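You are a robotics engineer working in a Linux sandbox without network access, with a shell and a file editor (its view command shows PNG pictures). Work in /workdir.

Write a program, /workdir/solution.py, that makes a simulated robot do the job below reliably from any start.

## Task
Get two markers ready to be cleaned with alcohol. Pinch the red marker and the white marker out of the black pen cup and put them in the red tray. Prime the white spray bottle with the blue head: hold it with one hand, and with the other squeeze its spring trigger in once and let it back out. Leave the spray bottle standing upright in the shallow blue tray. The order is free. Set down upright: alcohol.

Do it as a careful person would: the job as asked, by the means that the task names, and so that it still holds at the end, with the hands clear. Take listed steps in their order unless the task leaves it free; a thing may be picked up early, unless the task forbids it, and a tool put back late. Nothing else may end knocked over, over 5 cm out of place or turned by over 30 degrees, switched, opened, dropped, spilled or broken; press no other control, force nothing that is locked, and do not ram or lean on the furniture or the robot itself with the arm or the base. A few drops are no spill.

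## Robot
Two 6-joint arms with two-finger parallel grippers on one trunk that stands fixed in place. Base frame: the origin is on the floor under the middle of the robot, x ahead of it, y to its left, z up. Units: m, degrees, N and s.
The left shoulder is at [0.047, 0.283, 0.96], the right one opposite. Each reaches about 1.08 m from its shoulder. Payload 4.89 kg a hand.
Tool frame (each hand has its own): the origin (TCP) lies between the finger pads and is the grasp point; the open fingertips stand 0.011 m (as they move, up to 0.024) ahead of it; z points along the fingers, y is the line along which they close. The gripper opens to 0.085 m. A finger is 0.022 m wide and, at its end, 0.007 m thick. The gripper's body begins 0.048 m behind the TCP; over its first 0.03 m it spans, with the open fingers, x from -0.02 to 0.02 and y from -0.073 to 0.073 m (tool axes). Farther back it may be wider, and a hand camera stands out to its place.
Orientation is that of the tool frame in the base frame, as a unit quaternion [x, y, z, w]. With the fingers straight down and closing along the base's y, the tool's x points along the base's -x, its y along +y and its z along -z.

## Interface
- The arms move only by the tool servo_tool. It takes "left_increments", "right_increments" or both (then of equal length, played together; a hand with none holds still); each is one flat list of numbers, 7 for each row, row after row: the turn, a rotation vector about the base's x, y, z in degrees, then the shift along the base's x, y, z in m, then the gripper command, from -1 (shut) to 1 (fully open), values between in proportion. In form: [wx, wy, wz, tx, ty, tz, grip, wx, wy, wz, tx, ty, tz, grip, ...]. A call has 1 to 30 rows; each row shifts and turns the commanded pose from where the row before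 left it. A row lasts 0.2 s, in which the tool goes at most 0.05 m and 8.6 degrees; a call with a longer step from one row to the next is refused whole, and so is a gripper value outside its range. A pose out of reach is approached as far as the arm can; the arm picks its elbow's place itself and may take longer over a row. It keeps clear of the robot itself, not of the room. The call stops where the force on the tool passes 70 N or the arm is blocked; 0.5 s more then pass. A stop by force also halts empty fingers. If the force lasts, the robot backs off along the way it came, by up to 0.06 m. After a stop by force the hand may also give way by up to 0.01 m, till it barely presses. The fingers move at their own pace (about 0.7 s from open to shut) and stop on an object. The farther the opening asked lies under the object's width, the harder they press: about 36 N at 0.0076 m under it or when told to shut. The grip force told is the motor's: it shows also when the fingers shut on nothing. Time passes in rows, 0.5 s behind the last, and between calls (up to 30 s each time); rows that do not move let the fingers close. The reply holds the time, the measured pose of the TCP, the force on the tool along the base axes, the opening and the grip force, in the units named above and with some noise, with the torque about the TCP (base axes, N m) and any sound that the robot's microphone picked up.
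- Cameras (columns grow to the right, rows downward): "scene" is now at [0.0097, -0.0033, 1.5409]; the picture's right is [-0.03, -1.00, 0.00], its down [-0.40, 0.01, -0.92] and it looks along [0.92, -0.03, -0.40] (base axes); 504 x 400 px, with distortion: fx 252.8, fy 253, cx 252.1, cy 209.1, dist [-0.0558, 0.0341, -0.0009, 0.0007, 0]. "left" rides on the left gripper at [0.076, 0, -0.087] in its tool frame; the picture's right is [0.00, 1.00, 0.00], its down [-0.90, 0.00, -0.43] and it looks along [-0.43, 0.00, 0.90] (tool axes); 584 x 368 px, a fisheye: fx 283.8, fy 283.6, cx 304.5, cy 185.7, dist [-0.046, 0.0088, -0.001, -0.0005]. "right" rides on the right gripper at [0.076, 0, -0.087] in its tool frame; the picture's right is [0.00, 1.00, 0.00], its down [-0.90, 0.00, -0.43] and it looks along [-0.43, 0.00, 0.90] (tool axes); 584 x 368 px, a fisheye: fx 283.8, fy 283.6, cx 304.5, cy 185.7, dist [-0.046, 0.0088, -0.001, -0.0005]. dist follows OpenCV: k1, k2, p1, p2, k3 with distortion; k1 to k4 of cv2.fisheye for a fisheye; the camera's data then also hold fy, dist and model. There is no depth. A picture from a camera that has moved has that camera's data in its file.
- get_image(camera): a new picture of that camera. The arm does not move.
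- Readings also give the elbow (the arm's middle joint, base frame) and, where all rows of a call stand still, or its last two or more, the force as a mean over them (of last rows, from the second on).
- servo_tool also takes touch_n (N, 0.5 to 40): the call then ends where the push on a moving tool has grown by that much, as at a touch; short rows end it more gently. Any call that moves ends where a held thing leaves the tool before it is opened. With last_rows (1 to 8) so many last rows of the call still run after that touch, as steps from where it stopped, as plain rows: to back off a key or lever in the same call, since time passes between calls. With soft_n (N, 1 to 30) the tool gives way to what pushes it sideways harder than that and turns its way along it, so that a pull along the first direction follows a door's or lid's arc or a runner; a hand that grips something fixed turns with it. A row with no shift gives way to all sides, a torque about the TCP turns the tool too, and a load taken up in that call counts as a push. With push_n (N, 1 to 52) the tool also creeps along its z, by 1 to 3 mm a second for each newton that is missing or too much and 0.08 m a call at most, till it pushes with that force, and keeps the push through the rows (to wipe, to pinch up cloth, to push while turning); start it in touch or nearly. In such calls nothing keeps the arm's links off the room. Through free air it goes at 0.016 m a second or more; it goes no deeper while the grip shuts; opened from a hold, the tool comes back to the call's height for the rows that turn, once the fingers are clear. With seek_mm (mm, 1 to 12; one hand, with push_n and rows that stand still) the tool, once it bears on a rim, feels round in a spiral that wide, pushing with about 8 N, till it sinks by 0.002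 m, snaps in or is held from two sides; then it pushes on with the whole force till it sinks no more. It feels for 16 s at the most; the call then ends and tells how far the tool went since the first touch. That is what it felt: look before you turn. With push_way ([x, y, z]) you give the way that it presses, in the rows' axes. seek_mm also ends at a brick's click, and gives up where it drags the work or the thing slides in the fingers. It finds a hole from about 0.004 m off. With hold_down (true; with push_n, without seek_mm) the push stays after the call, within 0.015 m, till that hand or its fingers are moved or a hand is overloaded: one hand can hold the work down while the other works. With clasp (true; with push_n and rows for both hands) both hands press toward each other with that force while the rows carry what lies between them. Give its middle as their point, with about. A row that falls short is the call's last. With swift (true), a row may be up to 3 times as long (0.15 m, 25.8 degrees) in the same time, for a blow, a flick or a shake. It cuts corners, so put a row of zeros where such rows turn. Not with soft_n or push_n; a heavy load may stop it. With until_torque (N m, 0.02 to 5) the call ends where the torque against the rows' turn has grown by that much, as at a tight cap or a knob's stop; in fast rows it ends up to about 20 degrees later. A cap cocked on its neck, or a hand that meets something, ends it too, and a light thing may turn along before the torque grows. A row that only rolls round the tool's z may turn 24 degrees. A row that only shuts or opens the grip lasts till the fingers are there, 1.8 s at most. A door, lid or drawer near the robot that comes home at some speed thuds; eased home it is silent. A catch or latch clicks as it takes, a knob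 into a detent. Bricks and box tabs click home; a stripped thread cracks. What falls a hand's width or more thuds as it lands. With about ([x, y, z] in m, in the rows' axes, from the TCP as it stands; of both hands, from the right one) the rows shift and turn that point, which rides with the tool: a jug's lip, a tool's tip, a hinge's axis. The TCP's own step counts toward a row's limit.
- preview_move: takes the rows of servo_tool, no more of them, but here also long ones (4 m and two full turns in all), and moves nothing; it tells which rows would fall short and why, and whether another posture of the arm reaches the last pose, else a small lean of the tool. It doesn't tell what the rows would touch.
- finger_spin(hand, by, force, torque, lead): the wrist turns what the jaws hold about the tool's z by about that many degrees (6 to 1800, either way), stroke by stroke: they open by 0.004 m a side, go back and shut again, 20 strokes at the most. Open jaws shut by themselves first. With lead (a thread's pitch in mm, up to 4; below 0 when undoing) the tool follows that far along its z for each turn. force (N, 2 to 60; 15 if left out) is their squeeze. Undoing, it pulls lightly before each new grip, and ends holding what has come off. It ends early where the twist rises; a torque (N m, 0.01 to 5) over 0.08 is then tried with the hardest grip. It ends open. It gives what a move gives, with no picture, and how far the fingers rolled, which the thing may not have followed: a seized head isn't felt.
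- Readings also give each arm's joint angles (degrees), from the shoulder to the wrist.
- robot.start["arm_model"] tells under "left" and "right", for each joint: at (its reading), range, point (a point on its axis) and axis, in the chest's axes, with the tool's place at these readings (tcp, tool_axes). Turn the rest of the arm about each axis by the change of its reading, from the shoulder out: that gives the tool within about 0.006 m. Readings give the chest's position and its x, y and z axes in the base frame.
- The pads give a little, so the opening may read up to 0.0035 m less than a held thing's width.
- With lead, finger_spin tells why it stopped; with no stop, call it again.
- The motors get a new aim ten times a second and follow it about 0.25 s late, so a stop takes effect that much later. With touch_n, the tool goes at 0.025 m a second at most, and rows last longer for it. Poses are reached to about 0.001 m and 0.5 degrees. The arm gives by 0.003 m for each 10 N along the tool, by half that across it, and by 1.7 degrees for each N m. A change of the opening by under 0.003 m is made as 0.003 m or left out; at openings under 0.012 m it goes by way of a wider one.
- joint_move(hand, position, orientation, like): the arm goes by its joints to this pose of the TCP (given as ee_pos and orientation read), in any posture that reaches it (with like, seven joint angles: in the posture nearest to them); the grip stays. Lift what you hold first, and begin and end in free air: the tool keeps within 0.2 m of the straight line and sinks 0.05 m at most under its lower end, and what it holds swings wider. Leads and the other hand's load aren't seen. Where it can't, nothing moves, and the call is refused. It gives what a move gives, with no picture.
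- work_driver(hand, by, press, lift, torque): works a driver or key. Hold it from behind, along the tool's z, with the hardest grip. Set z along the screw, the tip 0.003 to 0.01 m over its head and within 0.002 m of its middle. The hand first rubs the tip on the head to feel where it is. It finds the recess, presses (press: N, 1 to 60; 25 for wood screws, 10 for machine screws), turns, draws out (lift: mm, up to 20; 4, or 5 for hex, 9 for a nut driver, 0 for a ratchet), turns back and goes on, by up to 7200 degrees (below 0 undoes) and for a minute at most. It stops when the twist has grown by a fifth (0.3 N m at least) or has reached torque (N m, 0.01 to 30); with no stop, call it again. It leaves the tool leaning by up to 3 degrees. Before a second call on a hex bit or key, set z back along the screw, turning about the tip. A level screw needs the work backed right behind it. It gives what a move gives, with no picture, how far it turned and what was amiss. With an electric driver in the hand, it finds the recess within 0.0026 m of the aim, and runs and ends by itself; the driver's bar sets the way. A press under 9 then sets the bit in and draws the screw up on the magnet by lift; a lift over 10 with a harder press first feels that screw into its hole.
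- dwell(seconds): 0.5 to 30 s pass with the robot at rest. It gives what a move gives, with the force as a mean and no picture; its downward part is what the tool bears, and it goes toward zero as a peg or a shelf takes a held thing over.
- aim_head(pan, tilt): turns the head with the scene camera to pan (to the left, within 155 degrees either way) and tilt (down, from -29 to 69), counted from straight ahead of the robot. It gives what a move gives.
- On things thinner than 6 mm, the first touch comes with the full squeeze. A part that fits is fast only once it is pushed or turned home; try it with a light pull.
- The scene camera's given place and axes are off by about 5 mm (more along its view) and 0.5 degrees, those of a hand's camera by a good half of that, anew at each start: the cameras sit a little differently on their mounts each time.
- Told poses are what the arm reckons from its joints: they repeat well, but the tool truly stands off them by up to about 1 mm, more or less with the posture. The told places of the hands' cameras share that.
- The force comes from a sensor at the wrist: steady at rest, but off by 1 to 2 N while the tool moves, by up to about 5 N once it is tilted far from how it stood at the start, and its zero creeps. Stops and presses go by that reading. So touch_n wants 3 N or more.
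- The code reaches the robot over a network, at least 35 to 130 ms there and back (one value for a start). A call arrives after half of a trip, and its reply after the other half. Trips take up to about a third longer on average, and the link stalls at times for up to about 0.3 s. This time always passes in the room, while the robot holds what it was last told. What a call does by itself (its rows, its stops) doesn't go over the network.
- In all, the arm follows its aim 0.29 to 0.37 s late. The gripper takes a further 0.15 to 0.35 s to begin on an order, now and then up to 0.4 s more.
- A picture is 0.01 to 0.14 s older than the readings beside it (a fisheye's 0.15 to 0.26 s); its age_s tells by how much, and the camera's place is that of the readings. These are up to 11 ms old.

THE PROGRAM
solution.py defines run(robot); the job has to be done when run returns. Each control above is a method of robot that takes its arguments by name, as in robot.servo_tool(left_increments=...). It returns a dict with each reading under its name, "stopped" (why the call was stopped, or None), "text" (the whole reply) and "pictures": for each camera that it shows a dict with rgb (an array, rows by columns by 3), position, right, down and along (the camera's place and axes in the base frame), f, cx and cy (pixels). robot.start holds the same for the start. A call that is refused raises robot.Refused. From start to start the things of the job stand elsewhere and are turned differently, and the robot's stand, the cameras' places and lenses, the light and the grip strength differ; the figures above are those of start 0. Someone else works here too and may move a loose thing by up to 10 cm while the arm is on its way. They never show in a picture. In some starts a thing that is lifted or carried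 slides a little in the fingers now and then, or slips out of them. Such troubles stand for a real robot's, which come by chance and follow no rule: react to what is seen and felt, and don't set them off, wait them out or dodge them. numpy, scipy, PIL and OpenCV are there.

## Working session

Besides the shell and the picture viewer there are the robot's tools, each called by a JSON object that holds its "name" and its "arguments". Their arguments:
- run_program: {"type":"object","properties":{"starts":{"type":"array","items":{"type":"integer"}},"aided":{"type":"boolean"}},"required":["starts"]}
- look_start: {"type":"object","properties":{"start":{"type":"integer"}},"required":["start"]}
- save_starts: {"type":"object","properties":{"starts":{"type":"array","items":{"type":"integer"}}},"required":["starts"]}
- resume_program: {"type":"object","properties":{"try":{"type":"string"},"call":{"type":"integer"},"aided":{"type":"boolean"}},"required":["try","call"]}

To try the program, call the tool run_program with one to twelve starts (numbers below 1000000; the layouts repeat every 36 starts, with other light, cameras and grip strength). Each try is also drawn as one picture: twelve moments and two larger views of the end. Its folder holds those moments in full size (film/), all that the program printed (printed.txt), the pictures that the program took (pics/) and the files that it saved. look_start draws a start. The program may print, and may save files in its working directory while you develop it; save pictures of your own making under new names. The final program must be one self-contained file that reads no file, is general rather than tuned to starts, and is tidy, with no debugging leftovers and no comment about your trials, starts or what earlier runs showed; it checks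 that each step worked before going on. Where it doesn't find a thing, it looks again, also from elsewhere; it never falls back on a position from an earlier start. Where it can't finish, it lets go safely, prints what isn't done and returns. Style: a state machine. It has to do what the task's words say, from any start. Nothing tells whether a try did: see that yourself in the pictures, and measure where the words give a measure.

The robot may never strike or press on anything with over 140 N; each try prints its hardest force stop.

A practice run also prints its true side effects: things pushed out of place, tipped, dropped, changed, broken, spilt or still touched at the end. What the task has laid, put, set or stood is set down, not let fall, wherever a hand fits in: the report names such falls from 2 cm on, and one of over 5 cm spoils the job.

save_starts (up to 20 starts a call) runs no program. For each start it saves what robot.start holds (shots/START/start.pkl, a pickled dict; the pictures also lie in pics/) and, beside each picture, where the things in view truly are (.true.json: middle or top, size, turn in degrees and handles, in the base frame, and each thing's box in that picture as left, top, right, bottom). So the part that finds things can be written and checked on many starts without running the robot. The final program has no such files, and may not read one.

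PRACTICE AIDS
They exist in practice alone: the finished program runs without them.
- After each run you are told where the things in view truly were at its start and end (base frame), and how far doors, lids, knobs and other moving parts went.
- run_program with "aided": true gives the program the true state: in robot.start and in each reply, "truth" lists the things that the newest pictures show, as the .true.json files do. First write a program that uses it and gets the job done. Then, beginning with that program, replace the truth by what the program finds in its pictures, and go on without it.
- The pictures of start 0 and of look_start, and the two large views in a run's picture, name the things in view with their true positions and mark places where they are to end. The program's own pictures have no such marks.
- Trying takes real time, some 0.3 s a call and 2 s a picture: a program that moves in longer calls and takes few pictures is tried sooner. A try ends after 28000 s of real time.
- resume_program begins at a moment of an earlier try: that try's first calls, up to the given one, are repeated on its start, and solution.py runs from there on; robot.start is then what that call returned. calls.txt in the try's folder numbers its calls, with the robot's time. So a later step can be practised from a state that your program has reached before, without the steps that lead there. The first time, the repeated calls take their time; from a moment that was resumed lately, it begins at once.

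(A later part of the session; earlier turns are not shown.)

```bash
cd /workdir && cat src/g_job.py
```

```text
# ---------------------------------------------------------------- the job

class State(Enum):
    SURVEY = auto()
    SEARCH = auto()
    MEASURE = auto()
    CHOOSE = auto()
    PINCH_MARKER = auto()
    LAY_MARKER = auto()
    TAKE_BOTTLE = auto()
    PRIME_BOTTLE = auto()
    STAND_BOTTLE = auto()
    PUT_ASIDE = auto()
    RECOVER = auto()
    FINISH = auto()
    DONE = auto()


MOST_SETBACKS, MOST_STEPS = 14, 220
SQUEEZE, SQUEEZED = 0.040, (0.044, 0.055)


class Job:
    """The state machine. Each state has a method of its name, which returns the next state."""

    def __init__(self, robot):
        self.world = World()
        self.driver = Driver(robot, self.world)
        self.eyes = Eyes(robot, self.world)
        self.front = robot.start["head pan, tilt"][0]
        self.grips = standing_grips(self.world)
        self.grip = self.taken_from = None
        self.set_down, self.primed = set(), False
        self.missed = []
        self.mapped = False

    def run(self):
        state, setbacks, steps = State.SEARCH, 0, 0
        while state is not State.DONE:
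            steps += 1
            if setbacks > MOST_SETBACKS or steps > MOST_STEPS:
                state = State.FINISH
            try:
                state = getattr(self, state.name.lower())()
            except Setback as setback:
                print(f"{state.name}: {setback}")
                state, setbacks = State.RECOVER, setbacks + 1
                self.world.unrest = min(0.3 * setbacks, 2.0)

    @property
    def wanted(self):
        """The things of the job, but for those that two whole searches have not found."""
        return [thing for thing in self.world.fixtures + self.world.markers if self.missed.count(thing) < 2]

    @property
    def missing(self):
        return [thing for thing in self.wanted if thing.pose is None]

    @property
    def waiting(self):
        """The markers that are still to be laid in the red tray."""
        return [marker for marker in self.world.markers if marker.measured and not self.delivered(marker)]

    def choose(self):
        """Takes the next step of the job, from what is seen to be done."""
        world = self.world
        if self.missing:
            return State.SEARCH
        if not all(thing.measured for thing in self.wanted):
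            return State.MEASURE
        if self.waiting and world.cup.measured and world.red_tray.measured:
            return State.PINCH_MARKER
        if world.bottle.measured and world.blue_tray.measured:
            if not (self.primed and self.delivered(world.bottle)):
                return State.TAKE_BOTTLE
        return State.FINISH

    def delivered(self, thing):
        """Whether the thing was set down by hand and is seen to rest in its tray, the bottle upright."""
        bottle = thing is self.world.bottle
        if thing not in self.set_down or not thing.measured or bottle and not thing.upright:
            return False
        tray = self.world.blue_tray if bottle else self.world.red_tray
        return np.all(tray.surrounds(placed(thing.pose, thing.shape.load[:, :3])))

    # Looking

    @property
    def holder(self):
        return next((arm for arm in self.world.arms if arm.held), None)

    def park_others(self, arm=None):
        for other in self.world.arms:
            if other is not arm and not other.held:
                self.driver.park(other)

    def glance(self, turn=0.0):
        self.driver.aim_head(self.front + turn)
        return self.eyes.shoot("scene")

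    def inspect(self, target, distance, elevation, subjects=(), count=3):
        """Pictures of a place, taken by a hand camera from different sides."""
        arms, pictures = self.world.arms, []
        for _ in range(count):
            sights = [unit(target - picture.position) for picture in pictures]
            arm, joints = plan_view(self.world, arms, target, distance, elevation, subjects, sights)
            arms = [arm]
            self.park_others(arm)
            self.driver.set_width(arm, OPEN)
            self.driver.travel(arm, joints)
            pictures.append(self.eyes.shoot(arm.name))
        return pictures

    def confirm(self, thing, pictures):
        """Makes sure that a thing, and the vessel in which it rests, are still where they were measured."""
        for subject in {thing: None, self.world.vessel_of(thing): None}:
            if subject.measured and self.eyes.has_moved(subject, pictures, 0.012):
                self.world.mistrust(subject)
                raise Setback(f"the {subject.name} is not where it was")

    def survey(self):
        """Checks from the head that nothing has been moved, and places anew what has."""
        self.park_others()
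        pictures = [self.glance()]
        for thing in self.world.things([self.holder and self.holder.held]):
            if thing in self.world.fixtures:
                if thing.doubt < ROUGH and self.eyes.has_moved(thing, pictures, 0.025):
                    self.world.mistrust(thing)
                if thing.doubt == ROUGH:
                    self.eyes.locate(thing, pictures)
        return State.PUT_ASIDE if self.holder else State.CHOOSE

    def search(self):
        """Looks for what is missing: from the head, then with a hand camera from high over the desk."""
        world = self.world
        self.park_others()
        for turns in ((25, 0, -25), (-65, -45), (45, 65)):
            if missing := [thing for thing in self.missing if thing in world.fixtures]:
                pictures = [self.glance(turn) for turn in turns]
                if not self.mapped:
                    self.eyes.map_desk(pictures)
                    self.mapped = True
                for thing in missing:
                    self.eyes.locate(thing, pictures)
        for marker in world.markers:
            if marker in self.missing and not marker.misses and world.cup.pose is not None:
                marker.pose, marker.doubt = shifted(world.cup.pose, MARKER_HALF * UP), ROUGH
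        turn, reach = combinations([0, 28, -28], [0.7, 0.95])
        places = reach[:, None] * way(self.front + turn) + DESK * UP
        if last_seen := [thing.misses[0] for thing in self.missing if thing.misses]:
            places = places[np.argsort(cdist(places, last_seen).min(axis=1))]
        for place in places:
            if self.missing:
                pictures = self.inspect(place, 0.45, 65, count=1)
                for thing in self.missing:
                    self.eyes.locate(thing, pictures)
        if missing := self.missing:
            self.missed += missing
            for thing in missing:
                thing.misses = []
            raise Setback("nowhere to be seen: " + ", ".join(f"the {thing.name}" for thing in missing))
        return State.CHOOSE

    def measure(self):
        """Measures the first thing whose pose is in doubt, and the markers beside it."""
        world = self.world
        thing = next(thing for thing in self.wanted if not thing.measured)
        place, tall = world.floor(thing.middle), thing.middle[2] > DESK + 0.04
        markers = [marker for marker in world.things()
                   if marker in world.markers and np.linalg.norm(world.floor(marker.place) - place) < 0.06]
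        pictures = self.inspect(place + 0.11 * tall * UP, 0.27, 35 if tall else 60, [thing, *markers])
        self.confirm(thing, pictures)
        for subject in [thing, *markers]:
            if not subject.measured:
                self.eyes.measure(subject, pictures)
        if thing.measured and np.linalg.norm(world.floor(thing.middle) - place) > 0.06:
            thing.doubt = SLIGHT
        elif not thing.measured:
            thing.misses.append(world.floor(thing.place))
            thing.pose = None
            raise Setback(f"the {thing.name} is not where it should be")
        return State.CHOOSE

    # Carrying

    def first_route(self, poses):
        """The number of the first of these tool poses to which the held thing can be carried, and the legs to it."""
        arm = self.holder
        upright = arm.held is self.world.bottle and arm.held.pose[2, 2] > 0.9
        for number, pose in enumerate(poses):
            for level in (True,) if upright else (True, False):
                if legs := self.world.route(arm, arm.inverse(pose, arm.flipped), level):
                    return number, legs
        raise Setback(f"there is no way to carry the {arm.held.name}")

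    def carry_in_view(self, legs=None, earlier=()):
        """Carries the held thing along the legs, if any, and returns a picture of it from the other hand."""
        arm, viewer = self.holder, self.world.other(self.holder)
        legs = legs or [np.array([arm.joints] * 2)]
        target = placed(arm.forward(legs[-1][-1]), arm.load[:, :3]).mean(axis=0)
        elevation = 25 if arm.held is self.world.bottle else 45
        sights = [unit(target - picture.position) for picture in earlier]
        try:
            _, joints = plan_view(self.world, [viewer], target, 0.3, elevation, [arm.held], sights, legs)
        except Setback:
            joints = REST[viewer.flipped]
        self.driver.set_width(viewer, OPEN)
        self.driver.travel(viewer, joints)
        self.driver.follow(arm, legs)
        return self.eyes.shoot(viewer.name)

    def has_slid(self, side_view):
        """Whether the held thing has slid in the fingers. A second side view makes sure, and tells how it sits."""
        arm = self.holder
        own_view = self.eyes.shoot(arm.name)
        if self.eyes.find_slid(arm, own_view, [side_view]) is None:
            return False
        pose = self.eyes.find_slid(arm, own_view, [side_view, self.carry_in_view(earlier=[side_view])])
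        if pose is None:
            return False
        arm.held.pose, arm.hold = pose, np.linalg.inv(arm.pose) @ pose
        if arm.held is self.world.bottle:
            self.grip = self.grip.slid()
        return True

    def let_down(self, pose, tray=None):
        """Lowers the held thing till it is borne, at about this pose of the tool, lets go and draws the hand clear."""
        driver, arm = self.driver, self.holder
        thing = arm.held
        early = driver.feel(arm, shifted(pose, 0.012 * UP), TOUCH)
        if early and tray:
            self.world.mistrust(tray)
            raise Setback(f"the {thing.name} touched something above the floor of the {tray.name}")
        if not early and not driver.feel(arm, shifted(pose, -0.015 * UP), TOUCH, step=0.002):
            raise Setback(f"the {thing.name} did not touch down")
        if thing is self.world.bottle:
            self.leave_bottle(arm)
        else:
            self.leave_marker(arm)

    def leave_marker(self, arm):
        """Eases the hand up, so that the lower finger does not drag on the floor, opens it and draws it clear."""
        driver = self.driver
        sink = abs(arm.pose[2, 1]) * (PINCH_RELEASE - arm.width) / 2
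        driver.straight(arm, shifted(arm.pose, (0.0015 + sink) * UP))
        self.set_down.add(arm.held)
        driver.release(arm, PINCH_RELEASE)
        driver.straight(arm, shifted(arm.pose, LAY_HOVER * UP))

    def leave_bottle(self, arm):
        """Opens the hand and draws it back. If the bottle has slid, the fingers first sink from under its head."""
        driver = self.driver
        driver.straight(arm, shifted(arm.pose, 0.0007 * UP))
        self.set_down.add(arm.held)
        excess = arm.pose[2, 3] - self.world.floor(arm.held.place)[2] - max(self.grip.first_pose[2, 3], BELOW_TRIGGER)
        if excess > 0.004 and arm.width < 2 * NECK_RADIUS + 0.006:
            driver.release(arm, NARROW)
            driver.feel(arm, shifted(arm.pose, -excess * UP), TOUCH)
        driver.release(arm, self.grip.opening)
        driver.straight(arm, backed(arm.pose, GRIP_RUN), 0.3)

    def put_aside(self):
        """Puts the held thing on bare desk, where it can be taken anew; or else the bottle back where it was."""
        world, arm = self.world, self.holder
        self.has_slid(self.carry_in_view())
        self.park_others()
        if bottle := arm.held is world.bottle:
            feet = [*itertools.islice(plan_regrip(world, self.grip, self.remaining_costs()), 8), self.taken_from]
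            poses, hover = [foot @ self.grip.pose for foot in feet], GRIP_LIFT
        else:
            poses, hover = [lay.pose for lay in itertools.islice(plan_lay_aside(world, arm), 4)], LAY_HOVER
        number, legs = self.first_route(shifted(pose, hover * UP) for pose in poses)
        self.driver.follow(arm, legs)
        self.let_down(poses[number])
        if bottle and number == len(poses) - 1:
            raise Setback("the bottle had to be put back")
        return State.SURVEY

    # The markers

    def pinch_marker(self):
        """Pinches the marker that is easiest to get at, and draws it up clear of the cup."""
        world, driver, waiting = self.world, self.driver, self.waiting
        plans = [(plan, marker) for marker in waiting if (plan := plan_pinch(world, marker))]
        if not plans:
            for marker in waiting:
                self.set_down.add(marker)
                marker.doubt = SLIGHT
            raise Setback("there is no way to pinch a marker")
        (_, arm, flipped, pose, lift), marker = min(plans, key=lambda pair: pair[0].cost)
        self.park_others(arm)
        driver.set_width(arm, PINCH_OPEN)
        driver.travel(arm, arm.inverse(backed(pose, PINCH_RUN), flipped))
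        self.confirm(marker, [self.eyes.shoot(arm.name)])
        hold = np.linalg.inv(pose) @ marker.pose
        self.take(arm, marker, pose, 2 * MARKER_RADIUS, hold)
        for other in waiting:
            other.doubt = SLIGHT * (other is not marker)
        driver.straight(arm, shifted(arm.pose, lift))
        return State.LAY_MARKER

    def take(self, arm, thing, pose, width, hold):
        self.set_down.discard(thing)
        if self.driver.feel(arm, pose):
            self.world.mistrust(thing)
            raise Setback(f"the hand bumped into something at the {thing.name}")
        self.driver.grasp(arm, thing, width, hold)

    def lay_marker(self):
        """Lays the held marker flat on the floor of the red tray."""
        world, arm = self.world, self.holder
        lay = plan_lay(world, arm, arm.flipped, arm.held, arm.hold, world.red_tray.pose)
        if not lay:
            raise Setback("there is no way to lay the marker in the tray")
        picture = self.carry_in_view(self.first_route([shifted(lay.pose, LAY_HOVER * UP)])[1])
        if self.has_slid(picture):
            return State.LAY_MARKER
        self.confirm(world.red_tray, [picture])
        self.let_down(lay.pose, world.red_tray)
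        return State.SURVEY

    # The bottle

    def remaining_costs(self):
        """For each grip, what the rest of the job costs once the bottle is held with it, without a new grip."""
        spots = tray_spots(self.world) if self.world.blue_tray.measured else None
        return {grip: grip.cost + (plan_stand(self.world, grip, spots)[0] if spots else 0)
                if self.primed or grip.frees_trigger else np.inf for grip in self.grips}

    def needs_regrip(self, grip):
        return not (self.world.bottle.upright and (self.primed or grip.frees_trigger))

    def best_grip(self):
        """The grip with which to take the bottle now, if there is one that the job can go on from."""
        world, remaining = self.world, self.remaining_costs()
        if world.bottle.upright:
            regrip = min(*remaining.values(), 100) + REGRIP_COST
            after = {grip: min(cost, regrip + grip.cost + 1.5 * (not grip.frees_trigger and not self.primed))
                     for grip, cost in remaining.items()}
        else:
            after = {grip: grip.cost + 4 * (grip.width < 2 * BODY_HALF[1])
                     for grip in self.grips + fetching_grips(world) if grip.fetches or not grip.flipped}
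        costs = {grip: 2 * grip_cost(world, grip, world.bottle.pose[None])[0] + cost + whim
                 for (grip, cost), whim in zip(after.items(), world.whim(len(after)))}
        for grip in sorted(costs, key=costs.get)[:8]:
            if np.isfinite(costs[grip]):
                if not self.needs_regrip(grip) or next(plan_regrip(world, grip, remaining), None) is not None:
                    return grip
        return None

    def take_bottle(self):
        """Grips the bottle and lifts it."""
        driver, bottle = self.driver, self.world.bottle
        grip = self.grip = self.best_grip()
        if not grip:
            self.world.mistrust(bottle)
            raise Setback("there is no way to grip the bottle")
        arm, pose = grip.arm, bottle.pose @ grip.pose
        self.park_others(arm)
        driver.set_width(arm, grip.opening)
        driver.travel(arm, arm.inverse(backed(pose, GRIP_RUN), grip.flipped))
        self.confirm(bottle, [self.eyes.shoot(arm.name)])
        self.taken_from = bottle.pose
        self.take(arm, bottle, pose, grip.width, np.linalg.inv(grip.pose))
        driver.straight(arm, shifted(arm.pose, GRIP_LIFT * UP))
        if self.needs_regrip(grip):
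            return State.PUT_ASIDE
        return State.STAND_BOTTLE if self.primed else State.PRIME_BOTTLE

    def prime_bottle(self):
        """Holds the bottle low over the desk, while the other hand squeezes the trigger once and lets it back out."""
        world, driver, bottle = self.world, self.driver, self.world.bottle
        holder, presser = self.holder, world.other(self.holder)
        driver.travel(presser, REST[True])
        driver.set_width(presser, OPEN)
        plans = list(itertools.islice(plan_priming(world, self.grip), 6))
        number, legs = self.first_route(foot @ self.grip.pose for foot, _ in plans)
        reach = plans[number][1]
        driver.follow(holder, legs)
        waiting = presser.inverse(bottle.pose @ backed(reach, TRIGGER_RUN), True)
        driver.travel(presser, waiting)
        if self.has_slid(self.eyes.shoot(presser.name)):
            return State.PRIME_BOTTLE if self.grip.frees_trigger else State.PUT_ASIDE
        driver.travel(presser, waiting)
        if driver.feel(presser, bottle.pose @ reach, TOUCH):
            raise Setback("the hand bumped into the bottle")
        try:
            driver.set_width(presser, SQUEEZE)
        finally:
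            width = presser.width
            self.primed = "click" in driver.heard or SQUEEZED[0] < width < SQUEEZED[1]
            driver.set_width(presser, OPEN)
        if driver.feel(presser, backed(presser.pose, TRIGGER_RUN)):
            raise Setback("the hand caught on the bottle")
        if not self.primed:
            raise Setback(f"the trigger did not go in: the fingers shut at {width:.3f} m")
        driver.park(presser)
        return State.STAND_BOTTLE

    def stand_bottle(self):
        """Stands the held bottle where the blue tray has the most room."""
        world = self.world
        cost, foot = plan_stand(world, self.grip, tray_spots(world))
        if foot is None or cost + self.grip.cost > min(self.remaining_costs().values()) + REGRIP_COST + 1:
            return State.PUT_ASIDE
        picture = self.carry_in_view(self.first_route([shifted(foot, TRAY_HOVER * UP) @ self.grip.pose])[1])
        if self.has_slid(picture):
            return State.STAND_BOTTLE
        self.confirm(world.blue_tray, [picture])
        self.let_down(foot @ self.grip.pose, world.blue_tray)
        return State.SURVEY

    # What goes wrong, and the end

    def recover(self):
        """Draws the hands clear. Fingers that have lost their load may have shut on a thin part of it."""
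        for arm in sorted(self.world.arms, key=lambda arm: bool(arm.held)):
            if not arm.held and arm.asked_width == 0 and arm.width > 0.002:
                self.driver.let_go(arm)
            self.driver.back_out(arm)
        return State.SURVEY

    def finish(self):
        """Lets go of what is still held, parks the arms, and tells what is done."""
        world = self.world
        for _ in range(2):
            if self.holder:
                with suppress(Setback):
                    self.put_aside()
        for arm in world.arms:
            with suppress(Setback):
                if arm.held:
                    self.driver.let_go(arm)
                    self.driver.back_out(arm)
                self.driver.park(arm)
        undone = [f"the {marker.name} is not in the red tray" for marker in world.markers if not self.delivered(marker)]
        undone += ["the spray bottle is not primed"] * (not self.primed)
        undone += ["the spray bottle does not stand in the blue tray"] * (not self.delivered(world.bottle))
        print("Not done: " + "; ".join(undone) + "." if undone else
              "Both markers lie in the red tray, and the primed spray bottle stands in the blue tray.")
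        return State.DONE


def run(robot):
    Job(robot).run()
```

```bash
cd /workdir && cat src/f_sight.py
```

```text
# ---------------------------------------------------------------- pictures

WOOD = np.array([215.0, 200.0, 150.0], np.float32)
WORK_AREA = np.array([point for point in Desk.POINTS[::3, ::3].reshape(-1, 3) if 0.55 < np.hypot(*point[:2]) < 1.1])


def ramp(values, zero, one):
    return np.clip((values - zero) / (one - zero), 0, 1)


class Camera:
    """What is learnt of a camera: how it truly sits on its mount, and which colour it gives the desk's wood."""

    def __init__(self):
        self.offset, self.offset_score = np.eye(4), 0.0
        self.samples = WOOD[None]

    def balance(self, rgb, samples):
        """Takes out the colour cast. Samples are seen where the desk may be; of them, the bright ones are wood."""
        self.samples = np.vstack([self.samples, samples])
        light = self.samples.sum(axis=1)
        rgb = rgb * WOOD / np.median(self.samples[light > 0.6 * np.percentile(light, 90)], axis=0)
        red, green, blue = np.moveaxis(rgb, -1, 0)
        wood = (red > 110) & (np.abs(green - 0.92 * red) < 0.11 * red) & (np.abs(blue - 0.67 * red) < 0.15 * red)
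        return rgb * WOOD / np.median(rgb[wood], axis=0) if wood.sum() > 500 else rgb


class Picture:
    """A picture with its colours balanced on the desk's wood, and the balls of the arms as they stood."""

    def __init__(self, data, camera, arms):
        self.told, self.camera = frame(*(np.array(data[key]) for key in ("position", "right", "along"))), camera
        self.focal, self.centre = np.array([data["f"], data["fy"]]), np.array([data["cx"], data["cy"]])
        self.distortion, self.fisheye = data["dist"], data["model"] == "fisheye"
        centres, radii = np.vstack([arm.centres for arm in arms]), np.concatenate([arm.radii for arm in arms])
        outside = np.linalg.norm(centres - self.position, axis=1) > radii + 0.025
        self.centres, self.radii = centres[outside], radii[outside] + 0.003
        self.rgb = cv2.GaussianBlur(np.asarray(data["rgb"], np.float32), (0, 0), 0.6)
        samples = self.sample(self.rgb, self.project(WORK_AREA[None]))[0]
        self.rgb = camera.balance(self.rgb, samples[self.shows(WORK_AREA)])

    @property
    def view(self):
        """The camera's true pose, as far as it is known by now."""
        return self.told @ self.camera.offset

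    @property
    def position(self):
        return self.view[:3, 3]

    @cached_property
    def colours(self):
        """For each colour, how well each pixel has it, from 0 to 1."""
        total = self.rgb.sum(axis=-1) + 10
        r, g, b = np.moveaxis(self.rgb, -1, 0) / total
        light, redness, coolness = total / WOOD.sum(), r - g - 2.5 * np.maximum(g - b, 0), b - r
        hue = (g - r) / np.maximum(coolness, 0.01)
        red = ramp(redness, 0.03, 0.15) * ramp(light, 0.06, 0.12)
        glow = redness * total
        red_around = cv2.blur(red * glow, (141, 141)) / np.maximum(cv2.blur(red, (141, 141)), 0.5)
        return {"red": red,
                "scarlet": ramp(glow - np.maximum(red_around, 20), 0, 55),
                "teal": ramp(coolness, 0.10, 0.22) * ramp(hue, 0.42, 0.54),
                "blue": ramp(coolness, 0.06, 0.22) * ramp(hue, 0.68, 0.56),
                "white": ramp(coolness, -0.095, -0.035) * ramp(coolness, 0.2, 0.12) * ramp(light, 0.35, 0.7),
                "grey": ramp(coolness, -0.08, -0.03) * ramp(coolness, 0.26, 0.14),
                "black": ramp(light, 0.55, 0.3) * ramp(redness * light, 0.05, 0.02) * ramp(coolness, 0.25, 0.15),
                "wood": ramp(light, 0.45, 0.6) * (r - g < 0.06) * (b > 0.2) * ((coolness < -0.06) | (light > 1.1))}

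    def project(self, points):
        x, y, z = np.moveaxis(((points - self.position) @ self.view[:3, :3]).astype(np.float32), -1, 0)
        k = self.distortion
        if self.fisheye:
            radius = np.hypot(x, y) + 1e-9
            angle = np.arctan2(radius, z)
            square = angle * angle
            scale = angle * (1 + square * (k[0] + square * (k[1] + square * (k[2] + square * k[3])))) / radius
            u, v, seen = x * scale, y * scale, angle < 1.04
        else:
            a, b = x / np.maximum(z, 0.01), y / np.maximum(z, 0.01)
            square = a * a + b * b
            scale = 1 + square * (k[0] + square * (k[1] + square * k[4]))
            u = a * scale + 2 * k[2] * a * b + k[3] * (square + 2 * a * a)
            v, seen = b * scale + k[2] * (square + 2 * b * b) + 2 * k[3] * a * b, square < 2.5
        return np.where(seen[..., None], np.stack([u, v], axis=-1) * self.focal + self.centre, -9).astype(np.float32)

    @staticmethod
    def sample(layer, pixels):
        """The layer's values at a table of pixels."""
        return cv2.remap(layer.astype(np.float32, copy=False), pixels, None, cv2.INTER_LINEAR)

    def shows(self, points, things=()):
        """Which points lie in the picture, hidden by neither the arms nor these things."""
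        pixels = self.project(points)
        shown = np.all((pixels > 6) & (pixels < np.subtract(self.rgb.shape[1::-1], 7)), axis=-1)
        rays, centres = points - self.position, self.centres - self.position
        along = np.clip(unit(rays) @ centres.T, 0, np.linalg.norm(rays, axis=1, keepdims=True))
        shown &= np.all(dot(centres, centres) + along * (along - 2 * unit(rays) @ centres.T) > self.radii ** 2, axis=1)
        if things:
            way_out = points[:, None] - np.arange(0.005, 0.25, 0.005)[:, None] * unit(rays)[:, None]
            ahead = dot(way_out - self.position, rays[:, None]) > 0
            for thing in things:
                low, high = thing.bounds()
                near = ahead & np.all((way_out > low - 0.002) & (way_out < high + 0.002), axis=-1)
                near[near] = thing.distance(way_out[near]) < 0.0015
                shown &= ~near.any(axis=1)
        return shown


# ---------------------------------------------------------------- fitting outlines

PROBE_PIXELS = np.array([-6.0, -2.5, -0.9, 0.9, 2.5, 6.0])
Fit = namedtuple("Fit", "score shown pose")


class Outline:
    """Probes just inside and outside the outline that a part has in a picture, fixed to the thing."""

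    def __init__(self, picture, part, pose, things=None):
        self.picture, self.layer = picture, picture.colours[part.colour]
        rays = placed(pose, part.corners) - picture.position
        sight = unit(rays.mean(axis=0))
        view = frame(sight, unit(np.cross(sight, picture.view[:3, 1])), sight)[:3, :3]
        flat = rays @ view[:, :2] / np.maximum(rays @ view[:, 2:], 0.01)
        hull = cv2.convexHull(flat.astype(np.float32), returnPoints=False).ravel()
        hull = np.append(hull, hull[0])
        marks = np.append(0, np.cumsum(np.linalg.norm(np.diff(flat[hull], axis=0), axis=1)))
        at = np.interp((np.arange(part.probes) + 0.5) / part.probes * marks[-1], marks, np.arange(len(hull)))
        start, edge = rays[hull[at.astype(int)]], np.diff(rays[hull], axis=0)[at.astype(int)]
        points = start + (at % 1)[:, None] * edge
        pixel = np.linalg.norm(points, axis=1, keepdims=True) / picture.focal[0]
        outward = unit(np.cross(edge, points))
        probes = points[:, None] + np.clip(pixel * PROBE_PIXELS, -0.006, 0.006)[..., None] * outward[:, None]
        if things is not None:
            probes = probes[picture.shows(points + picture.position, things)]
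        self.probes = placed(np.linalg.inv(pose), probes + picture.position)

    def contrast(self, poses):
        """For each pose, the sum over the probes of how much more the inside has the colour than the outside."""
        pixels = self.picture.project(placed(poses, self.probes[::2, [0, -1]].reshape(-1, 3)))
        values = self.picture.sample(self.layer, pixels)
        return 2 * np.sum(values[:, ::2] - values[:, 1::2], axis=1)

    def match(self, poses):
        """Like contrast, and sharper: it also asks for an edge right on the outline."""
        pixels = self.picture.project(placed(poses, self.probes.reshape(-1, 3)))
        deep, inner, _, _, outer, far = self.picture.sample(self.layer, pixels).reshape(len(poses), -1, 6).T
        rgb = self.picture.sample(self.picture.rgb, pixels).reshape(len(poses), -1, 6, 3)
        edge = np.linalg.norm(rgb[:, :, 2] - rgb[:, :, 3], axis=-1).T
        return np.sum(0.25 * (deep - far) + 0.25 * (inner - outer) + 0.6 * inner * edge / (edge + 40), axis=0)


def refine(shape, pose, pictures, spread, things=(), pivot=None, rounds=12):
    """The pose near this one in which the shape fits the pictures best.

    Spread tells how far it may shift along and turn about the axes of the pivot, which is level unless given.
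    """
    pivot = standing(placed(pose, shape.corners).mean(axis=0)) if pivot is None else pivot
    rest, spread = np.linalg.inv(pivot) @ pose, np.asarray(spread, float)
    random, mean, covariance = np.random.default_rng(0), np.zeros(6), np.eye(6)
    probes = len(pictures) * sum(part.probes for part in shape.parts)
    for remaining in range(rounds, -1, -1):
        pose = pivot @ twist(mean * spread) @ rest
        screens = things if things is None else [*things, *(Thing("", screen, pose) for screen in shape.screens)]
        outlines = [Outline(picture, part, pose, screens) for picture in pictures for part in shape.parts]
        outlines = [outline for outline in outlines if len(outline.probes)]
        shown = sum(len(outline.probes) for outline in outlines)
        if not remaining or not shown:
            score = sum(outline.match(pose[None])[0] for outline in outlines) / max(shown, 0.25 * probes)
            return Fit(score, shown / probes, pose)
        steps = random.multivariate_normal(mean, covariance, 30 * np.count_nonzero(spread), method="eigh")
        poses = pivot @ twist(steps * spread) @ rest
        scores = sum(outline.match(poses) for outline in outlines) / shown
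        best = steps[np.argsort(0.002 * dot(steps, steps) - scores)[:len(steps) // 7]]
        covariance = 0.2 * covariance + 0.8 * (best - mean).T @ (best - mean) / len(best)
        mean = best.mean(axis=0)


def search(shape, pictures, rests, places, count=4):
    """The few best poses, well apart, of those that the rests take when they are shifted to the places."""
    part, found = shape.parts[0], []
    hints = [cv2.dilate(picture.colours[part.colour], np.ones((7, 7))) for picture in pictures]
    tiles = np.unique(np.rint(places / 0.12), axis=0, return_inverse=True)[1].ravel()
    for rest in rests:
        corners = placed(rest, part.corners)
        middles = places + np.average(corners, axis=0, weights=ramp(corners[:, 2], *corners[:, 2].max() - [0.2, 0]))
        likely = sum(picture.sample(hint, picture.project(middles[None]))[0] > 0.3
                     for picture, hint in zip(pictures, hints))
        for tile in np.unique(tiles[likely > 0]):
            poses = shifted(rest, places[(tiles == tile) & (likely > 0)])
            middle = shifted(rest, (poses[:, :3, 3] - rest[:3, 3]).mean(axis=0))
            scores = sum(Outline(picture, part, middle).contrast(poses) for picture in pictures for part in shape.parts)
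            found.append((scores.max(), poses[scores.argmax()]))
    best = []
    for _, pose in sorted(found, key=lambda pair: -pair[0]):
        if all(shape.offset(pose, other) > 0.02 for other in best):
            best.append(pose)
            if len(best) == count:
                break
    return best


# ---------------------------------------------------------------- finding and measuring

BETTER, GONE, FOUND, SURE, CALIBRATED = 0.05, 0.16, 0.25, 0.45, 0.6
REACH, STRAY, NEAR = 1.3, 0.25, 0.13
PADS = Shape([rod(OPEN, 0, 0.01)], [Part("black", np.column_stack(combinations(
    [-0.0105, 0.0105], [0.043 * side, 0.0445 * side], [-0.0285, 0.009])), 48) for side in (-1, 1)])
# How far a fit may shift and turn a thing, along and about x, y and z.
FLAT, ROUND = np.array([0.008, 0.008, 0, 0, 0, 8]), np.array([0.006, 0.006, 0, 0, 0, 0])
FREE, ON_MOUNT = np.array([0.004, 0.004, 0.003, 4, 4, 4]), np.array([0.003, 0.003, 0.005, 0, 0, 0.3])
SLIDING, SWINGING = np.array([0.001, 0.001, 0.006, 0.5, 1, 0]), np.array([0.003, 0.001, 0.006, 0.5, 4, 0])
SPINNING = np.array([0, 0, 0, 0.5, 0, 3])


def grid(middle, radius, spacing, z=DESK):
    """Places on a level disc."""
    x, y = combinations(*[np.arange(-radius, radius + 1e-9, spacing)] * 2)
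    return triple(middle[0] + x, middle[1] + y, z)[np.hypot(x, y) <= radius]


def upright_rests(count, span=360):
    return standing(np.zeros(3), np.arange(count) * span / count)


def leaning_rests(tilts, count, span=360):
    """Poses of a marker that leans by these angles, with its foot on the floor."""
    heading, tilt = combinations(np.arange(count) * span / count, tilts)
    axis = way(heading, tilt - 90.0)
    origin = axis * MARKER_HALF * np.where(tilt[:, None] < 45, 1, UP)
    return frame(origin + MARKER_RADIUS * np.sin(np.radians(tilt))[:, None] * UP, way(heading, tilt), axis)


class Eyes:
    """Takes pictures and keeps the world's things up to date with them."""

    def __init__(self, robot, world):
        self.robot, self.world = robot, world
        self.cameras = {name: Camera() for name in ("scene", "left", "right")}

    def shoot(self, name):
        """A new picture. Where it shows the open fingers' pads, they tell how the camera sits on its hand."""
        arms, camera = self.world.arms, self.cameras[name]
        picture = Picture(self.robot.get_image(camera=name)["pictures"][name], camera, [arm.cloud() for arm in arms])
        for arm in arms:
            if arm.name == name and arm.width > OPEN - 0.001 and camera.offset_score < CALIBRATED:
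                view = picture.view
                fit = refine(PADS, arm.pose, [picture], ON_MOUNT, None, view, rounds=16)
                if fit.score > max(camera.offset_score, SURE):
                    camera.offset = np.linalg.inv(picture.told) @ arm.pose @ np.linalg.inv(fit.pose) @ view
                    camera.offset_score = fit.score
        return picture

    def map_desk(self, pictures):
        points = Desk.POINTS.reshape(-1, 3)
        bare = np.zeros(Desk.POINTS.shape[:2], bool)
        for picture in pictures:
            wood = picture.sample(picture.colours["wood"], picture.project(Desk.POINTS)) > 0.5
            wood[wood] = picture.shows(points[wood.ravel()])
            bare |= wood
        labels = ndimage.label(ndimage.binary_opening(bare, iterations=2))[0]
        if not labels.any():
            raise Setback("the desk is not in sight")
        bare &= ndimage.binary_dilation(labels == np.bincount(labels[labels > 0]).argmax(), iterations=2)
        bearing, reach = heading_of(Desk.POINTS).astype(int) // 2 + 90, np.linalg.norm(Desk.POINTS[..., :2], axis=-1)
        edge = np.full(181, np.inf)
        np.minimum.at(edge, bearing[bare], reach[bare])
        self.world.desk = Desk(reach >= ndimage.grey_opening(edge, 7)[bearing], bare)

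    def fit(self, thing, pictures, spread, pose=None, pivot=None):
        pose = thing.pose if pose is None else pose
        return refine(thing.shape, pose, pictures, spread, self.world.measured(thing), pivot)

    def kinds(self, thing, places):
        """The ways in which a thing may rest at these places: poses at the origin, places, spread and likelihood."""
        world = self.world
        if thing.shape is CUP:
            return [(upright_rests(1), places, ROUND, 1)]
        if thing.shape.load is None:
            return [(upright_rests(15, 180), places, FLAT, 1)]
        places = world.floor(places)
        if thing.shape is BOTTLE:
            lying = [upright_rests(45) @ rest for rest in BOTTLE_LYING]
            return [(upright_rests(18), places, FLAT, 1), *((rests, places, FLAT, 0.8) for rests in lying),
                    (np.vstack(lying)[::2], places, FREE, 0.65)]
        kinds = [(leaning_rests([90], 18, 180), places, FLAT, 1), (leaning_rests([78], 24), places, FREE, 0.8)]
        if np.any(world.cup.surrounds(places)):
            feet = world.floor(grid(world.cup.place, CUP_RADIUS - 0.01, 0.003))
            kinds[:0] = [(leaning_rests([0], 1), feet, ROUND, 1), (leaning_rests([5, 20, 35], 12), feet, FREE, 0.8)]
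        return kinds

    def possible(self, thing, pose):
        """Whether a marker or the bottle can have this pose without reaching into something else."""
        if thing.shape.load is None:
            return True
        centres, radii = placed(pose, thing.shape.load[:, :3]), thing.shape.load[:, 3]
        others = [*self.world.measured(thing), self.world.desk]
        return all(np.min(other.distance(centres) - radii) > -0.004 for other in others)

    def find(self, thing, pictures, places):
        """The best fit of a thing at about one of these places; None if the pictures do not show it there."""
        fits = []
        for rests, spots, spread, likelihood in self.kinds(thing, places):
            for pose in search(thing.shape, pictures, rests, spots):
                fit = self.fit(thing, pictures, spread, pose)
                if fit.score > FOUND and self.possible(thing, fit.pose):
                    fits.append((likelihood * fit.score * fit.shown ** 0.5, fit))
            if any(fit.score > SURE for _, fit in fits):
                break
        return max(fits, key=lambda pair: pair[0])[1] if fits else None

    def locate(self, thing, pictures):
        """Places a thing roughly: not far from where it was or, if it is missing, anywhere on the desk."""
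        desk = self.world.desk
        places = grid(np.zeros(2), REACH, 0.01) if thing.pose is None else grid(thing.place, STRAY, 0.01)
        places = places[desk.read(desk.beyond, places) < 0.03]
        for miss in thing.misses:
            places = places[np.linalg.norm(places - miss, axis=1) > 0.08]
        if len(places) and (fit := self.find(thing, pictures, places)):
            self.world.put(thing, fit.pose, ROUGH)

    def measure(self, thing, pictures):
        if fit := self.find(thing, pictures, grid(thing.place, NEAR, 0.005)):
            self.world.put(thing, fit.pose, 0.0)
            thing.misses = []
            if thing is self.world.blue_tray:
                self.find_figures(pictures)

    def find_figures(self, pictures):
        world, tray = self.world, self.world.blue_tray
        places = grid(tray.place, BLUE_HALF[0], 0.003)
        world.figures = []
        for pose in search(FIGURE, pictures, upright_rests(1), world.floor(places[tray.surrounds(places)]), count=6):
            figure = Thing("figure", FIGURE, pose)
            fit = self.fit(figure, pictures, ROUND)
            stands_free = all(other.distance(fit.pose[:3, 3] + 0.01 * UP) > 0.01 for other in world.measured(None))
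            if fit.score * fit.shown > 0.17 and stands_free:
                figure.pose = fit.pose
                world.figures.append(figure)

    def has_moved(self, thing, pictures, tolerance):
        """Whether the pictures show that a thing has left its place.

        Some of a vessel's edges may fit at a wrong place too, so from close by a weak fit has to be the best around.
        """
        fit = self.fit(thing, pictures, FLAT)
        if fit.shown < 0.15:
            return False
        if fit.score < SURE and thing in self.world.vessels and pictures[0].fisheye:
            fit, tolerance = self.find(thing, pictures, grid(thing.place, NEAR, 0.005)), 1.5 * tolerance
        if not fit or fit.score < GONE:
            return True
        shift, sight = fit.pose[:3, 3] - thing.place, unit((thing.place - pictures[0].position) * [1, 1, 0])
        return np.linalg.norm(shift - 0.5 * (shift @ sight) * sight) > tolerance

    def fit_hold(self, arm, pictures, seeds, spread):
        """The best fit of the held thing near these poses; the spread's z is along its slide, y across the pads."""
        across, fits = np.cross([0, 1, 0], arm.slide_way), []
        for pose in seeds:
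            turned_tool = pose @ np.linalg.inv(arm.hold)
            pivot = frame(arm.pose[:3, 3], turned_tool[:3, :3] @ across, turned_tool[:3, :3] @ arm.slide_way)
            fits.append(self.fit(arm.held, pictures, spread, pose, pivot))
        return max(fits, key=lambda fit: fit.score * fit.shown ** 0.5)

    def swung_seeds(self, arm, side_views):
        """For each turn about the fingers' closing line, the best pose of the held thing anywhere between them."""
        slide, depth = combinations(np.arange(0, 0.11, 0.004), np.arange(-0.056, 0.025, 0.004))
        steps = slide[:, None] * arm.slide_way + depth[:, None] * unit(UP - arm.slide_way[2] * arm.slide_way)
        tools = arm.pose @ twist(np.arange(-40, 41, 10.0)[:, None] * [0, 0, 0, 0, 1, 0])
        return [pose for tool in tools
                for pose in search(arm.held.shape, side_views, [tool @ arm.hold], steps @ tool[:3, :3].T, count=1)]

    def find_slid(self, arm, own_view, side_views):
        """The pose of the held thing if the pictures show that it has slid in the fingers, else None."""
        thing, pictures, down = arm.held, [own_view, *side_views], arm.pose[:3, :3] @ arm.slide_way
        here = self.fit(thing, pictures, FREE / 4)
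        seeds = [shifted(thing.pose, slide * down) for slide in (0, 0.02, 0.04, 0.065, 0.09)]
        slid = self.fit_hold(arm, pictures, seeds, SLIDING)
        spread = SWINGING + SPINNING * (thing.shape is BOTTLE and arm.width < 2 * BODY_HALF[1] - 0.004)
        swung = self.fit_hold(arm, pictures, [thing.pose, slid.pose, *self.swung_seeds(arm, side_views)], spread)
        if swung.score > max(here.score + BETTER, slid.score + BETTER, FOUND):
            pose = swung.pose
        elif slid.score > max(here.score + BETTER, FOUND):
            pose = shifted(thing.pose, (slid.pose[:3, 3] - thing.place) @ down * down)
        else:
            return None
        return pose if thing.shape.offset(pose, thing.pose) > 0.004 else None
```

```bash
cd /workdir && cat src/e_drive.py && sed -n 1,177p src/c_world.py
```

```text
# ---------------------------------------------------------------- moving

ROW_SHIFT, ROW_TURN, ROWS_A_CALL = 0.035, 7.0, 30
TOUCH, BUMP = 4.0, 8.0


class Driver:
    """Moves the arms and the head, keeps the readings up to date, and raises a Setback where a move fails."""

    def __init__(self, robot, world):
        self.robot, self.world, self.heard = robot, world, ""
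        self.note(robot.start)
        for arm in world.arms:
            arm.asked_width = arm.width

    def note(self, reply):
        self.heard = str(reply.get("heard", ""))
        for arm in self.world.arms:
            arm.update(reply)

    def call(self, control, **arguments):
        """Returns why the call was stopped, if it was."""
        try:
            reply = control(**arguments)
        except self.robot.Refused as refusal:
            raise Setback(f"a call was refused: {refusal}") from None
        self.note(reply)
        if "held thing left" in reply["text"]:
            self.note(self.robot.dwell(seconds=1.5))  # The fingers may still catch it by a narrower part.
        for arm in self.world.arms:
            thing = arm.held
            if thing and arm.width < 0.3 * arm.held_width:
                arm.held = None
                thing.pose, thing.doubt = shifted(thing.pose, (DESK - thing.lowest) * UP), ROUGH
                raise Setback(f"the {thing.name} slipped out of the {arm.name} hand")
            if thing and arm.width < arm.held_width - 0.008:
                arm.held_width = arm.width
                raise Setback(f"the {thing.name} has slid far in the {arm.name} hand")
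        return reply["stopped"]

    def servo(self, arm, poses, **options):
        poses = np.concatenate([arm.pose[None], poses])
        rows = np.column_stack([turn_between(poses[:-1], poses[1:]), np.diff(poses[:, :3, 3], axis=0),
                                np.full(len(poses) - 1, np.clip(2 * arm.asked_width / OPEN - 1, -1, 1))])
        return self.call(self.robot.servo_tool, **{f"{arm.name}_increments": rows.ravel().tolist()}, **options)

    def glide(self, arm, poses, speed=1.0, joints=None):
        """Goes through the poses, easing in and out."""
        distance, angle = apart(poses[:-1], poses[1:])
        if joints is not None:
            angle = np.maximum(angle, np.abs(np.diff(joints, axis=0)).max(axis=1))
        marks = np.append(0, np.cumsum(np.maximum(distance / ROW_SHIFT, angle / ROW_TURN) + 1e-6)) / speed
        count = int(marks[-1]) + 4
        pace = np.clip(np.minimum(np.arange(count), np.arange(count)[::-1]) + 1, 0, 3)
        stops = np.minimum(marks[-1] * np.cumsum(np.append(pace, 0)) / pace.sum(), marks[-1])
        axes = Slerp(marks, Rotation.from_matrix(poses[:, :3, :3]))(stops).as_matrix()
        origins = np.column_stack([np.interp(stops, marks, values) for values in poses[:, :3, 3].T])
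        rows = frame(origins, axes[:, :, 0], axes[:, :, 2])
        for part in np.array_split(rows, -(-len(rows) // ROWS_A_CALL)):
            stopped = self.servo(arm, part)
            distance, angle = apart(arm.pose, part[-1])
            if stopped or distance > 0.008 or angle > 4:
                raise Setback(f"the {arm.name} arm did not arrive: {stopped or 'it fell short'}")

    def straight(self, arm, pose, speed=0.4):
        self.glide(arm, np.array([arm.pose, pose]), speed)

    def follow(self, arm, legs):
        if legs is None:
            raise Setback(f"there is no clear way for the {arm.name} arm")
        for joints in legs:
            if np.abs(joints[-1] - joints[0]).max() > 0.05:
                self.glide(arm, arm.forward(joints), 0.65 if arm.held else 1.0, joints)

    def travel(self, arm, joints):
        """Goes to these joint angles round what is in the way, flipping the wrist on the way if they ask for it."""
        flipped = bool(joints[4] < 0)
        if np.isnan(joints[0]):
            raise Setback(f"a pose is out of the {arm.name} arm's reach")
        if flipped != arm.flipped:
            self.travel(arm, GATE[arm.flipped])
            gate = arm.forward(GATE[flipped])
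            self.call(self.robot.joint_move, hand=arm.name, position=gate[:3, 3].tolist(),
                      orientation=Rotation.from_matrix(gate[:3, :3]).as_quat().tolist(),
                      like=np.insert(GATE[flipped], 2, 0).tolist())
            if flipped != arm.flipped:
                raise Setback(f"the {arm.name} wrist did not flip")
        if not (legs := self.world.route(arm, joints)):
            self.back_out(arm)
        self.follow(arm, legs or self.world.route(arm, joints) or self.world.route(arm, joints, scatter=True))

    def feel(self, arm, pose, force=BUMP, step=0.005):
        """Goes slowly and straight to the pose; tells whether the hand or its load touched something on the way."""
        poses = line(arm.pose, pose, max(step, apart(arm.pose, pose)[0] / (ROWS_A_CALL - 3)))
        return self.servo(arm, np.concatenate([poses[1:], poses[-1:]]), touch_n=force) is not None

    def back_out(self, arm):
        """Draws a hand that is close to something back or up, whichever leads into the clear."""
        if self.world.clearance(arm, arm.joints, load=arm.load, sag=arm.sag)[0] < 0.035:
            goals = [shifted(arm.pose, 0.06 * UP)] + [backed(arm.pose, GRIP_RUN)] * (not arm.held)
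            gaps = [self.world.sweep(arm, arm.flipped, arm.pose, goal, load=arm.load) for goal in goals]
            self.feel(arm, goals[np.argmax([gap.mean() + gap.min() for gap in gaps])])

    def park(self, arm):
        if np.abs(arm.joints - REST[arm.flipped]).max() > 3:
            self.travel(arm, REST[arm.flipped])

    def set_width(self, arm, width):
        """Moves the fingers and waits till they are there."""
        if abs(width - arm.asked_width) > 0.002:
            arm.asked_width = width
            self.servo(arm, np.array([arm.pose] * 7))

    def grasp(self, arm, thing, width, hold):
        """Shuts the fingers on a thing of this width, or opens them again if they do not find it."""
        before = arm.asked_width
        self.set_width(arm, 0.0)
        found = arm.width
        if not width - 0.005 < found < width + 0.004:
            self.set_width(arm, before)
            self.world.mistrust(thing)
            raise Setback(f"the fingers shut at {found:.3f} m, which is not the {thing.name}")
        arm.held, arm.hold, arm.held_width = thing, hold, found
        arm.slide_way = unit(-arm.pose[2, :3] * [1, 0, 1])

    def release(self, arm, width):
        if arm.held:
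            arm.held.doubt, arm.held = SLIGHT, None
        self.set_width(arm, width)

    def let_go(self, arm):
        """Lowers whatever the fingers pinch till it is borne, and opens them a little."""
        self.feel(arm, shifted(arm.pose, (DESK - arm.pose[2, 3]) * UP), TOUCH)
        self.release(arm, min(arm.width + 0.02, OPEN))

    def aim_head(self, pan):
        self.call(self.robot.aim_head, pan=float(pan), tilt=35.0)


# ---------------------------------------------------------------- clearance and routes

FAR = 0.06
ROUGH, SLIGHT = 0.035, 0.005
FIGURES = Shape([Prism(BLUE_HALF, TRAY_CORNER, 0, FIGURE_HEIGHT)])
JOINT_WEIGHTS = np.array([2, 2, 2, 1, 1, 0.5])
SWERVES = list(itertools.product((0, 0.08, 0.18, -0.1), (0, -0.12, 0.12)))
RISES = (0, 0.025, 0.045, 0.08, 0.13, 0.19)


class World:
    """What is known of the arms, the desk and the things on it."""

    def __init__(self):
        self.arms = [Arm("left"), Arm("right")]
        self.desk = Desk(Desk.POINTS[..., 0] > 0.45, np.zeros(Desk.POINTS.shape[:2], bool))
        self.trunk = Thing("trunk", TRUNK, standing(np.array([-0.03, 0, 0])))
        self.bottle = Thing("spray bottle", BOTTLE)
        self.cup = Thing("pen cup", CUP)
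        self.red_tray = Thing("red tray", tray_shape("red", RED_HALF, 0.035))
        self.blue_tray = Thing("blue tray", tray_shape("teal", BLUE_HALF, 0.025))
        self.markers = [Thing("white marker", marker_shape("white")), Thing("red marker", marker_shape("scarlet"))]
        self.vessels = [self.red_tray, self.cup, self.blue_tray]
        self.fixtures = [self.bottle, *self.vessels]
        self.figures = []
        self.random, self.unrest = np.random.default_rng(0), 0.0

    def other(self, arm):
        return self.arms[arm is self.arms[0]]

    def floor(self, points):
        """The points, moved down to the floor of a tray or the cup, or else to the desk."""
        raised = False
        for vessel in self.vessels:
            raised = raised | vessel.surrounds(points)
        return triple(points[..., 0], points[..., 1], DESK + TRAY_FLOOR * raised)

    def things(self, without=()):
        """The things whose places are known. Till the blue tray is measured, its figures count as one block."""
        tray = self.blue_tray
        things = [*self.fixtures, *self.markers]
        if tray.measured:
            things += self.figures
        elif tray not in without:
            things.append(Thing("figures", FIGURES, tray.pose, tray.doubt))
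        return [thing for thing in things if thing.pose is not None and thing not in without]

    def measured(self, without):
        return [thing for thing in self.things([without]) if thing.measured]

    def vessel_of(self, thing):
        """The tray or cup in which a thing rests, or else the thing itself."""
        if thing in self.vessels:
            return thing
        return next((vessel for vessel in self.vessels if vessel.surrounds(thing.place)), thing)

    def contents(self, vessel):
        held = [arm.held for arm in self.arms]
        return [thing for thing in self.things([vessel, *held]) if self.vessel_of(thing) is vessel]

    def mistrust(self, thing):
        """Takes a thing to be only roughly where it was, and with it the vessel that holds it and all in there."""
        vessel = self.vessel_of(thing)
        for other in [vessel, *self.contents(vessel)]:
            other.doubt = ROUGH

    def put(self, thing, pose, doubt):
        """Gives a thing the pose in which it is seen. Markers that are roughly in it go along."""
        for other in self.contents(thing):
            if other in self.markers and other.doubt == ROUGH:
                other.pose = shifted(other.pose, pose[:3, 3] - thing.place)
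        thing.pose, thing.doubt = pose, doubt

    def whim(self, count):
        """Chance costs. They grow with the setbacks, so that a plan which has failed is not made again."""
        return self.unrest * self.random.random(count)

    def clearance(self, arm, joints, width=None, load=None, without=(), partner=None, sag=0.0):
        """The least gap, up to FAR, round the arm for each row of joint angles; -inf for a row out of reach.

        Unless partner tells where the other arm is, it counts as parked if its hand is empty.
        """
        joints = np.atleast_2d(joints)
        gaps = np.full(len(joints), -np.inf)
        valid = ~np.isnan(joints[:, 0])
        if not valid.any():
            return gaps
        centres, radii, links = arm.body(joints[valid], arm.width if width is None else width, load)
        gap = np.minimum(FAR, self.desk.distance(centres, wary=radii > 0.015) - radii - 0.01 * (radii > 0.045))
        hand, inner = slice(links + PAD_BALLS, None), slice(INNER_BALLS)
        own = np.linalg.norm(centres[:, hand, None] - centres[:, None, inner], axis=-1)
        gap[:, 0] = np.minimum(gap[:, 0], np.min(own - radii[hand, None] - radii[inner], axis=(1, 2)))
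        if load is not None and sag:
            centres = np.concatenate([centres, centres[:, -len(load):] - sag * UP], axis=1)
            radii, gap = np.append(radii, load[:, 3]), np.hstack([gap, gap[:, -len(load):]])
        other = self.other(arm)
        partner = partner or other.cloud(None if other.held else REST[other.flipped])
        for obstacle in self.things([*without, arm.held]) + [self.trunk, partner]:
            low, high = obstacle.bounds()
            reach = (radii + FAR)[:, None]
            near = np.all((centres > low - reach) & (centres < high + reach), axis=-1)
            if near.any():
                gap[near] = np.minimum(gap[near], obstacle.distance(centres[near]) - radii[near.nonzero()[1]])
        gaps[valid] = gap.min(axis=1)
        return gaps

    def sweep(self, arm, flipped, start, goal, **how):
        """The gaps along a straight move of the tool; -inf if the arm cannot follow it."""
        joints = arm.inverse(line(start, goal), flipped)
        if not np.all(np.abs(np.diff(joints, axis=0)) < 25):
            return np.array([-np.inf])
        return self.clearance(arm, joints, **how)

    def route(self, arm, goal, level=False, scatter=False):
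        """Legs (rows of joint angles) that lead the arm to the goal in its present posture, or None.

        The legs run straight in the joints; level legs run straight in the room, so that a load stays upright.
        A load is carried low and away from the desk's edge, as far as that can be done. The stops between the legs
        lie above and beside the two ends or, with scatter, anywhere near them. Costlier routes are tried more sparsely.
        """
        if np.isnan(goal[0]):
            return None
        start, flipped, margin = arm.joints, arm.flipped, 0.02 if arm.held else 0.03
        how = dict(load=arm.load, partner=self.other(arm).cloud(), sag=arm.sag)
        ends = [arm.forward(start), arm.forward(goal)]
        end_gaps = self.clearance(arm, [start, goal], **how)
        if end_gaps[1] < -0.002:
            return None
        stops = [[start], [goal]]
        for pose, other, found in zip(ends, ends[::-1], stops):
            back, onward = (unit((place - pose[:3, 3]) * [1, 1, 0]) for place in (arm.mount, other[:3, 3]))
            steps = [reach * back + side * np.cross(UP, back) for reach, side in SWERVES]
            steps += [0.06 * onward, 0.11 * onward]
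            if level:
                steps += [0.13 * way(heading_of(pose[:3, 1]) + turn) for turn in range(0, 360, 90)]
            poses = shifted(pose, np.array([rise * UP + step for rise in RISES for step in steps][1:]))
            if scatter:
                poses = arm.forward(self.random.normal(found[0], 20, (150, 6)))
            joints = arm.inverse(poses, flipped)
            found.extend(joints[self.clearance(arm, joints, **how) > margin])
        chains = [[start, a, b, b, goal] for a, b in itertools.product(*stops)]
        if not level:
            chains += [[start, a, REST[flipped], b, goal] for a, b in itertools.product(stops[0][::5], stops[1][::5])]
        steps = np.linalg.norm(np.diff(chains, axis=1) * JOINT_WEIGHTS, axis=2)
        places = arm.forward(np.array(chains)[:, 1:-1])[..., :3, 3]
        risk = places[..., 2] + np.maximum(self.desk.read(self.desk.beyond, places) + 0.15, 0)
        costs = steps.sum(axis=1) + 5 * np.count_nonzero(steps, axis=1) + bool(arm.held) * risk @ [1000, 500, 500]
        legs, least_room = {}, min(joint_room(start).min(), 0) - 2

        def leg(a, b):
            key = (a.tobytes(), b.tobytes())
            if key not in legs:
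                if level:
                    joints = np.vstack([a, arm.inverse(line(arm.forward(a), arm.forward(b), 0.02), flipped)[1:]])
                else:
                    joints = np.linspace(a, b, int(np.abs((b - a) * JOINT_WEIGHTS).max() / 3) + 2)
                legs[key] = None
                if np.all(np.abs(np.diff(joints, axis=0)) < 25) and joint_room(joints).min() > least_room:
                    poses = arm.forward(joints)
                    needed = margin
                    for pose, gap in zip(ends, end_gaps):
                        distance, angle = apart(pose[None], poses)
                        away = np.maximum(distance + angle / 500 - 0.03, 0)
                        needed = np.minimum(needed, gap - 0.003 + 0.05 * away)
                    if all(np.all(self.clearance(arm, joints[part], **how) >= needed[part])
                           for part in (slice(2, None, 5), slice(None))):
                        legs[key] = joints
            return legs[key]

        routes = ([(a, b) for a, b in itertools.pairwise(chains[number]) if a is not b] for number in np.argsort(costs))
        routes = (pairs for pairs in routes if leg(*pairs[0]) is not None and leg(*pairs[-1]) is not None)
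        for rank, pairs in enumerate(routes):
            if rank % (1 + rank // 100) == 0 and all(leg(a, b) is not None for a, b in pairs):
                return [leg(a, b) for a, b in pairs]
        return None
```

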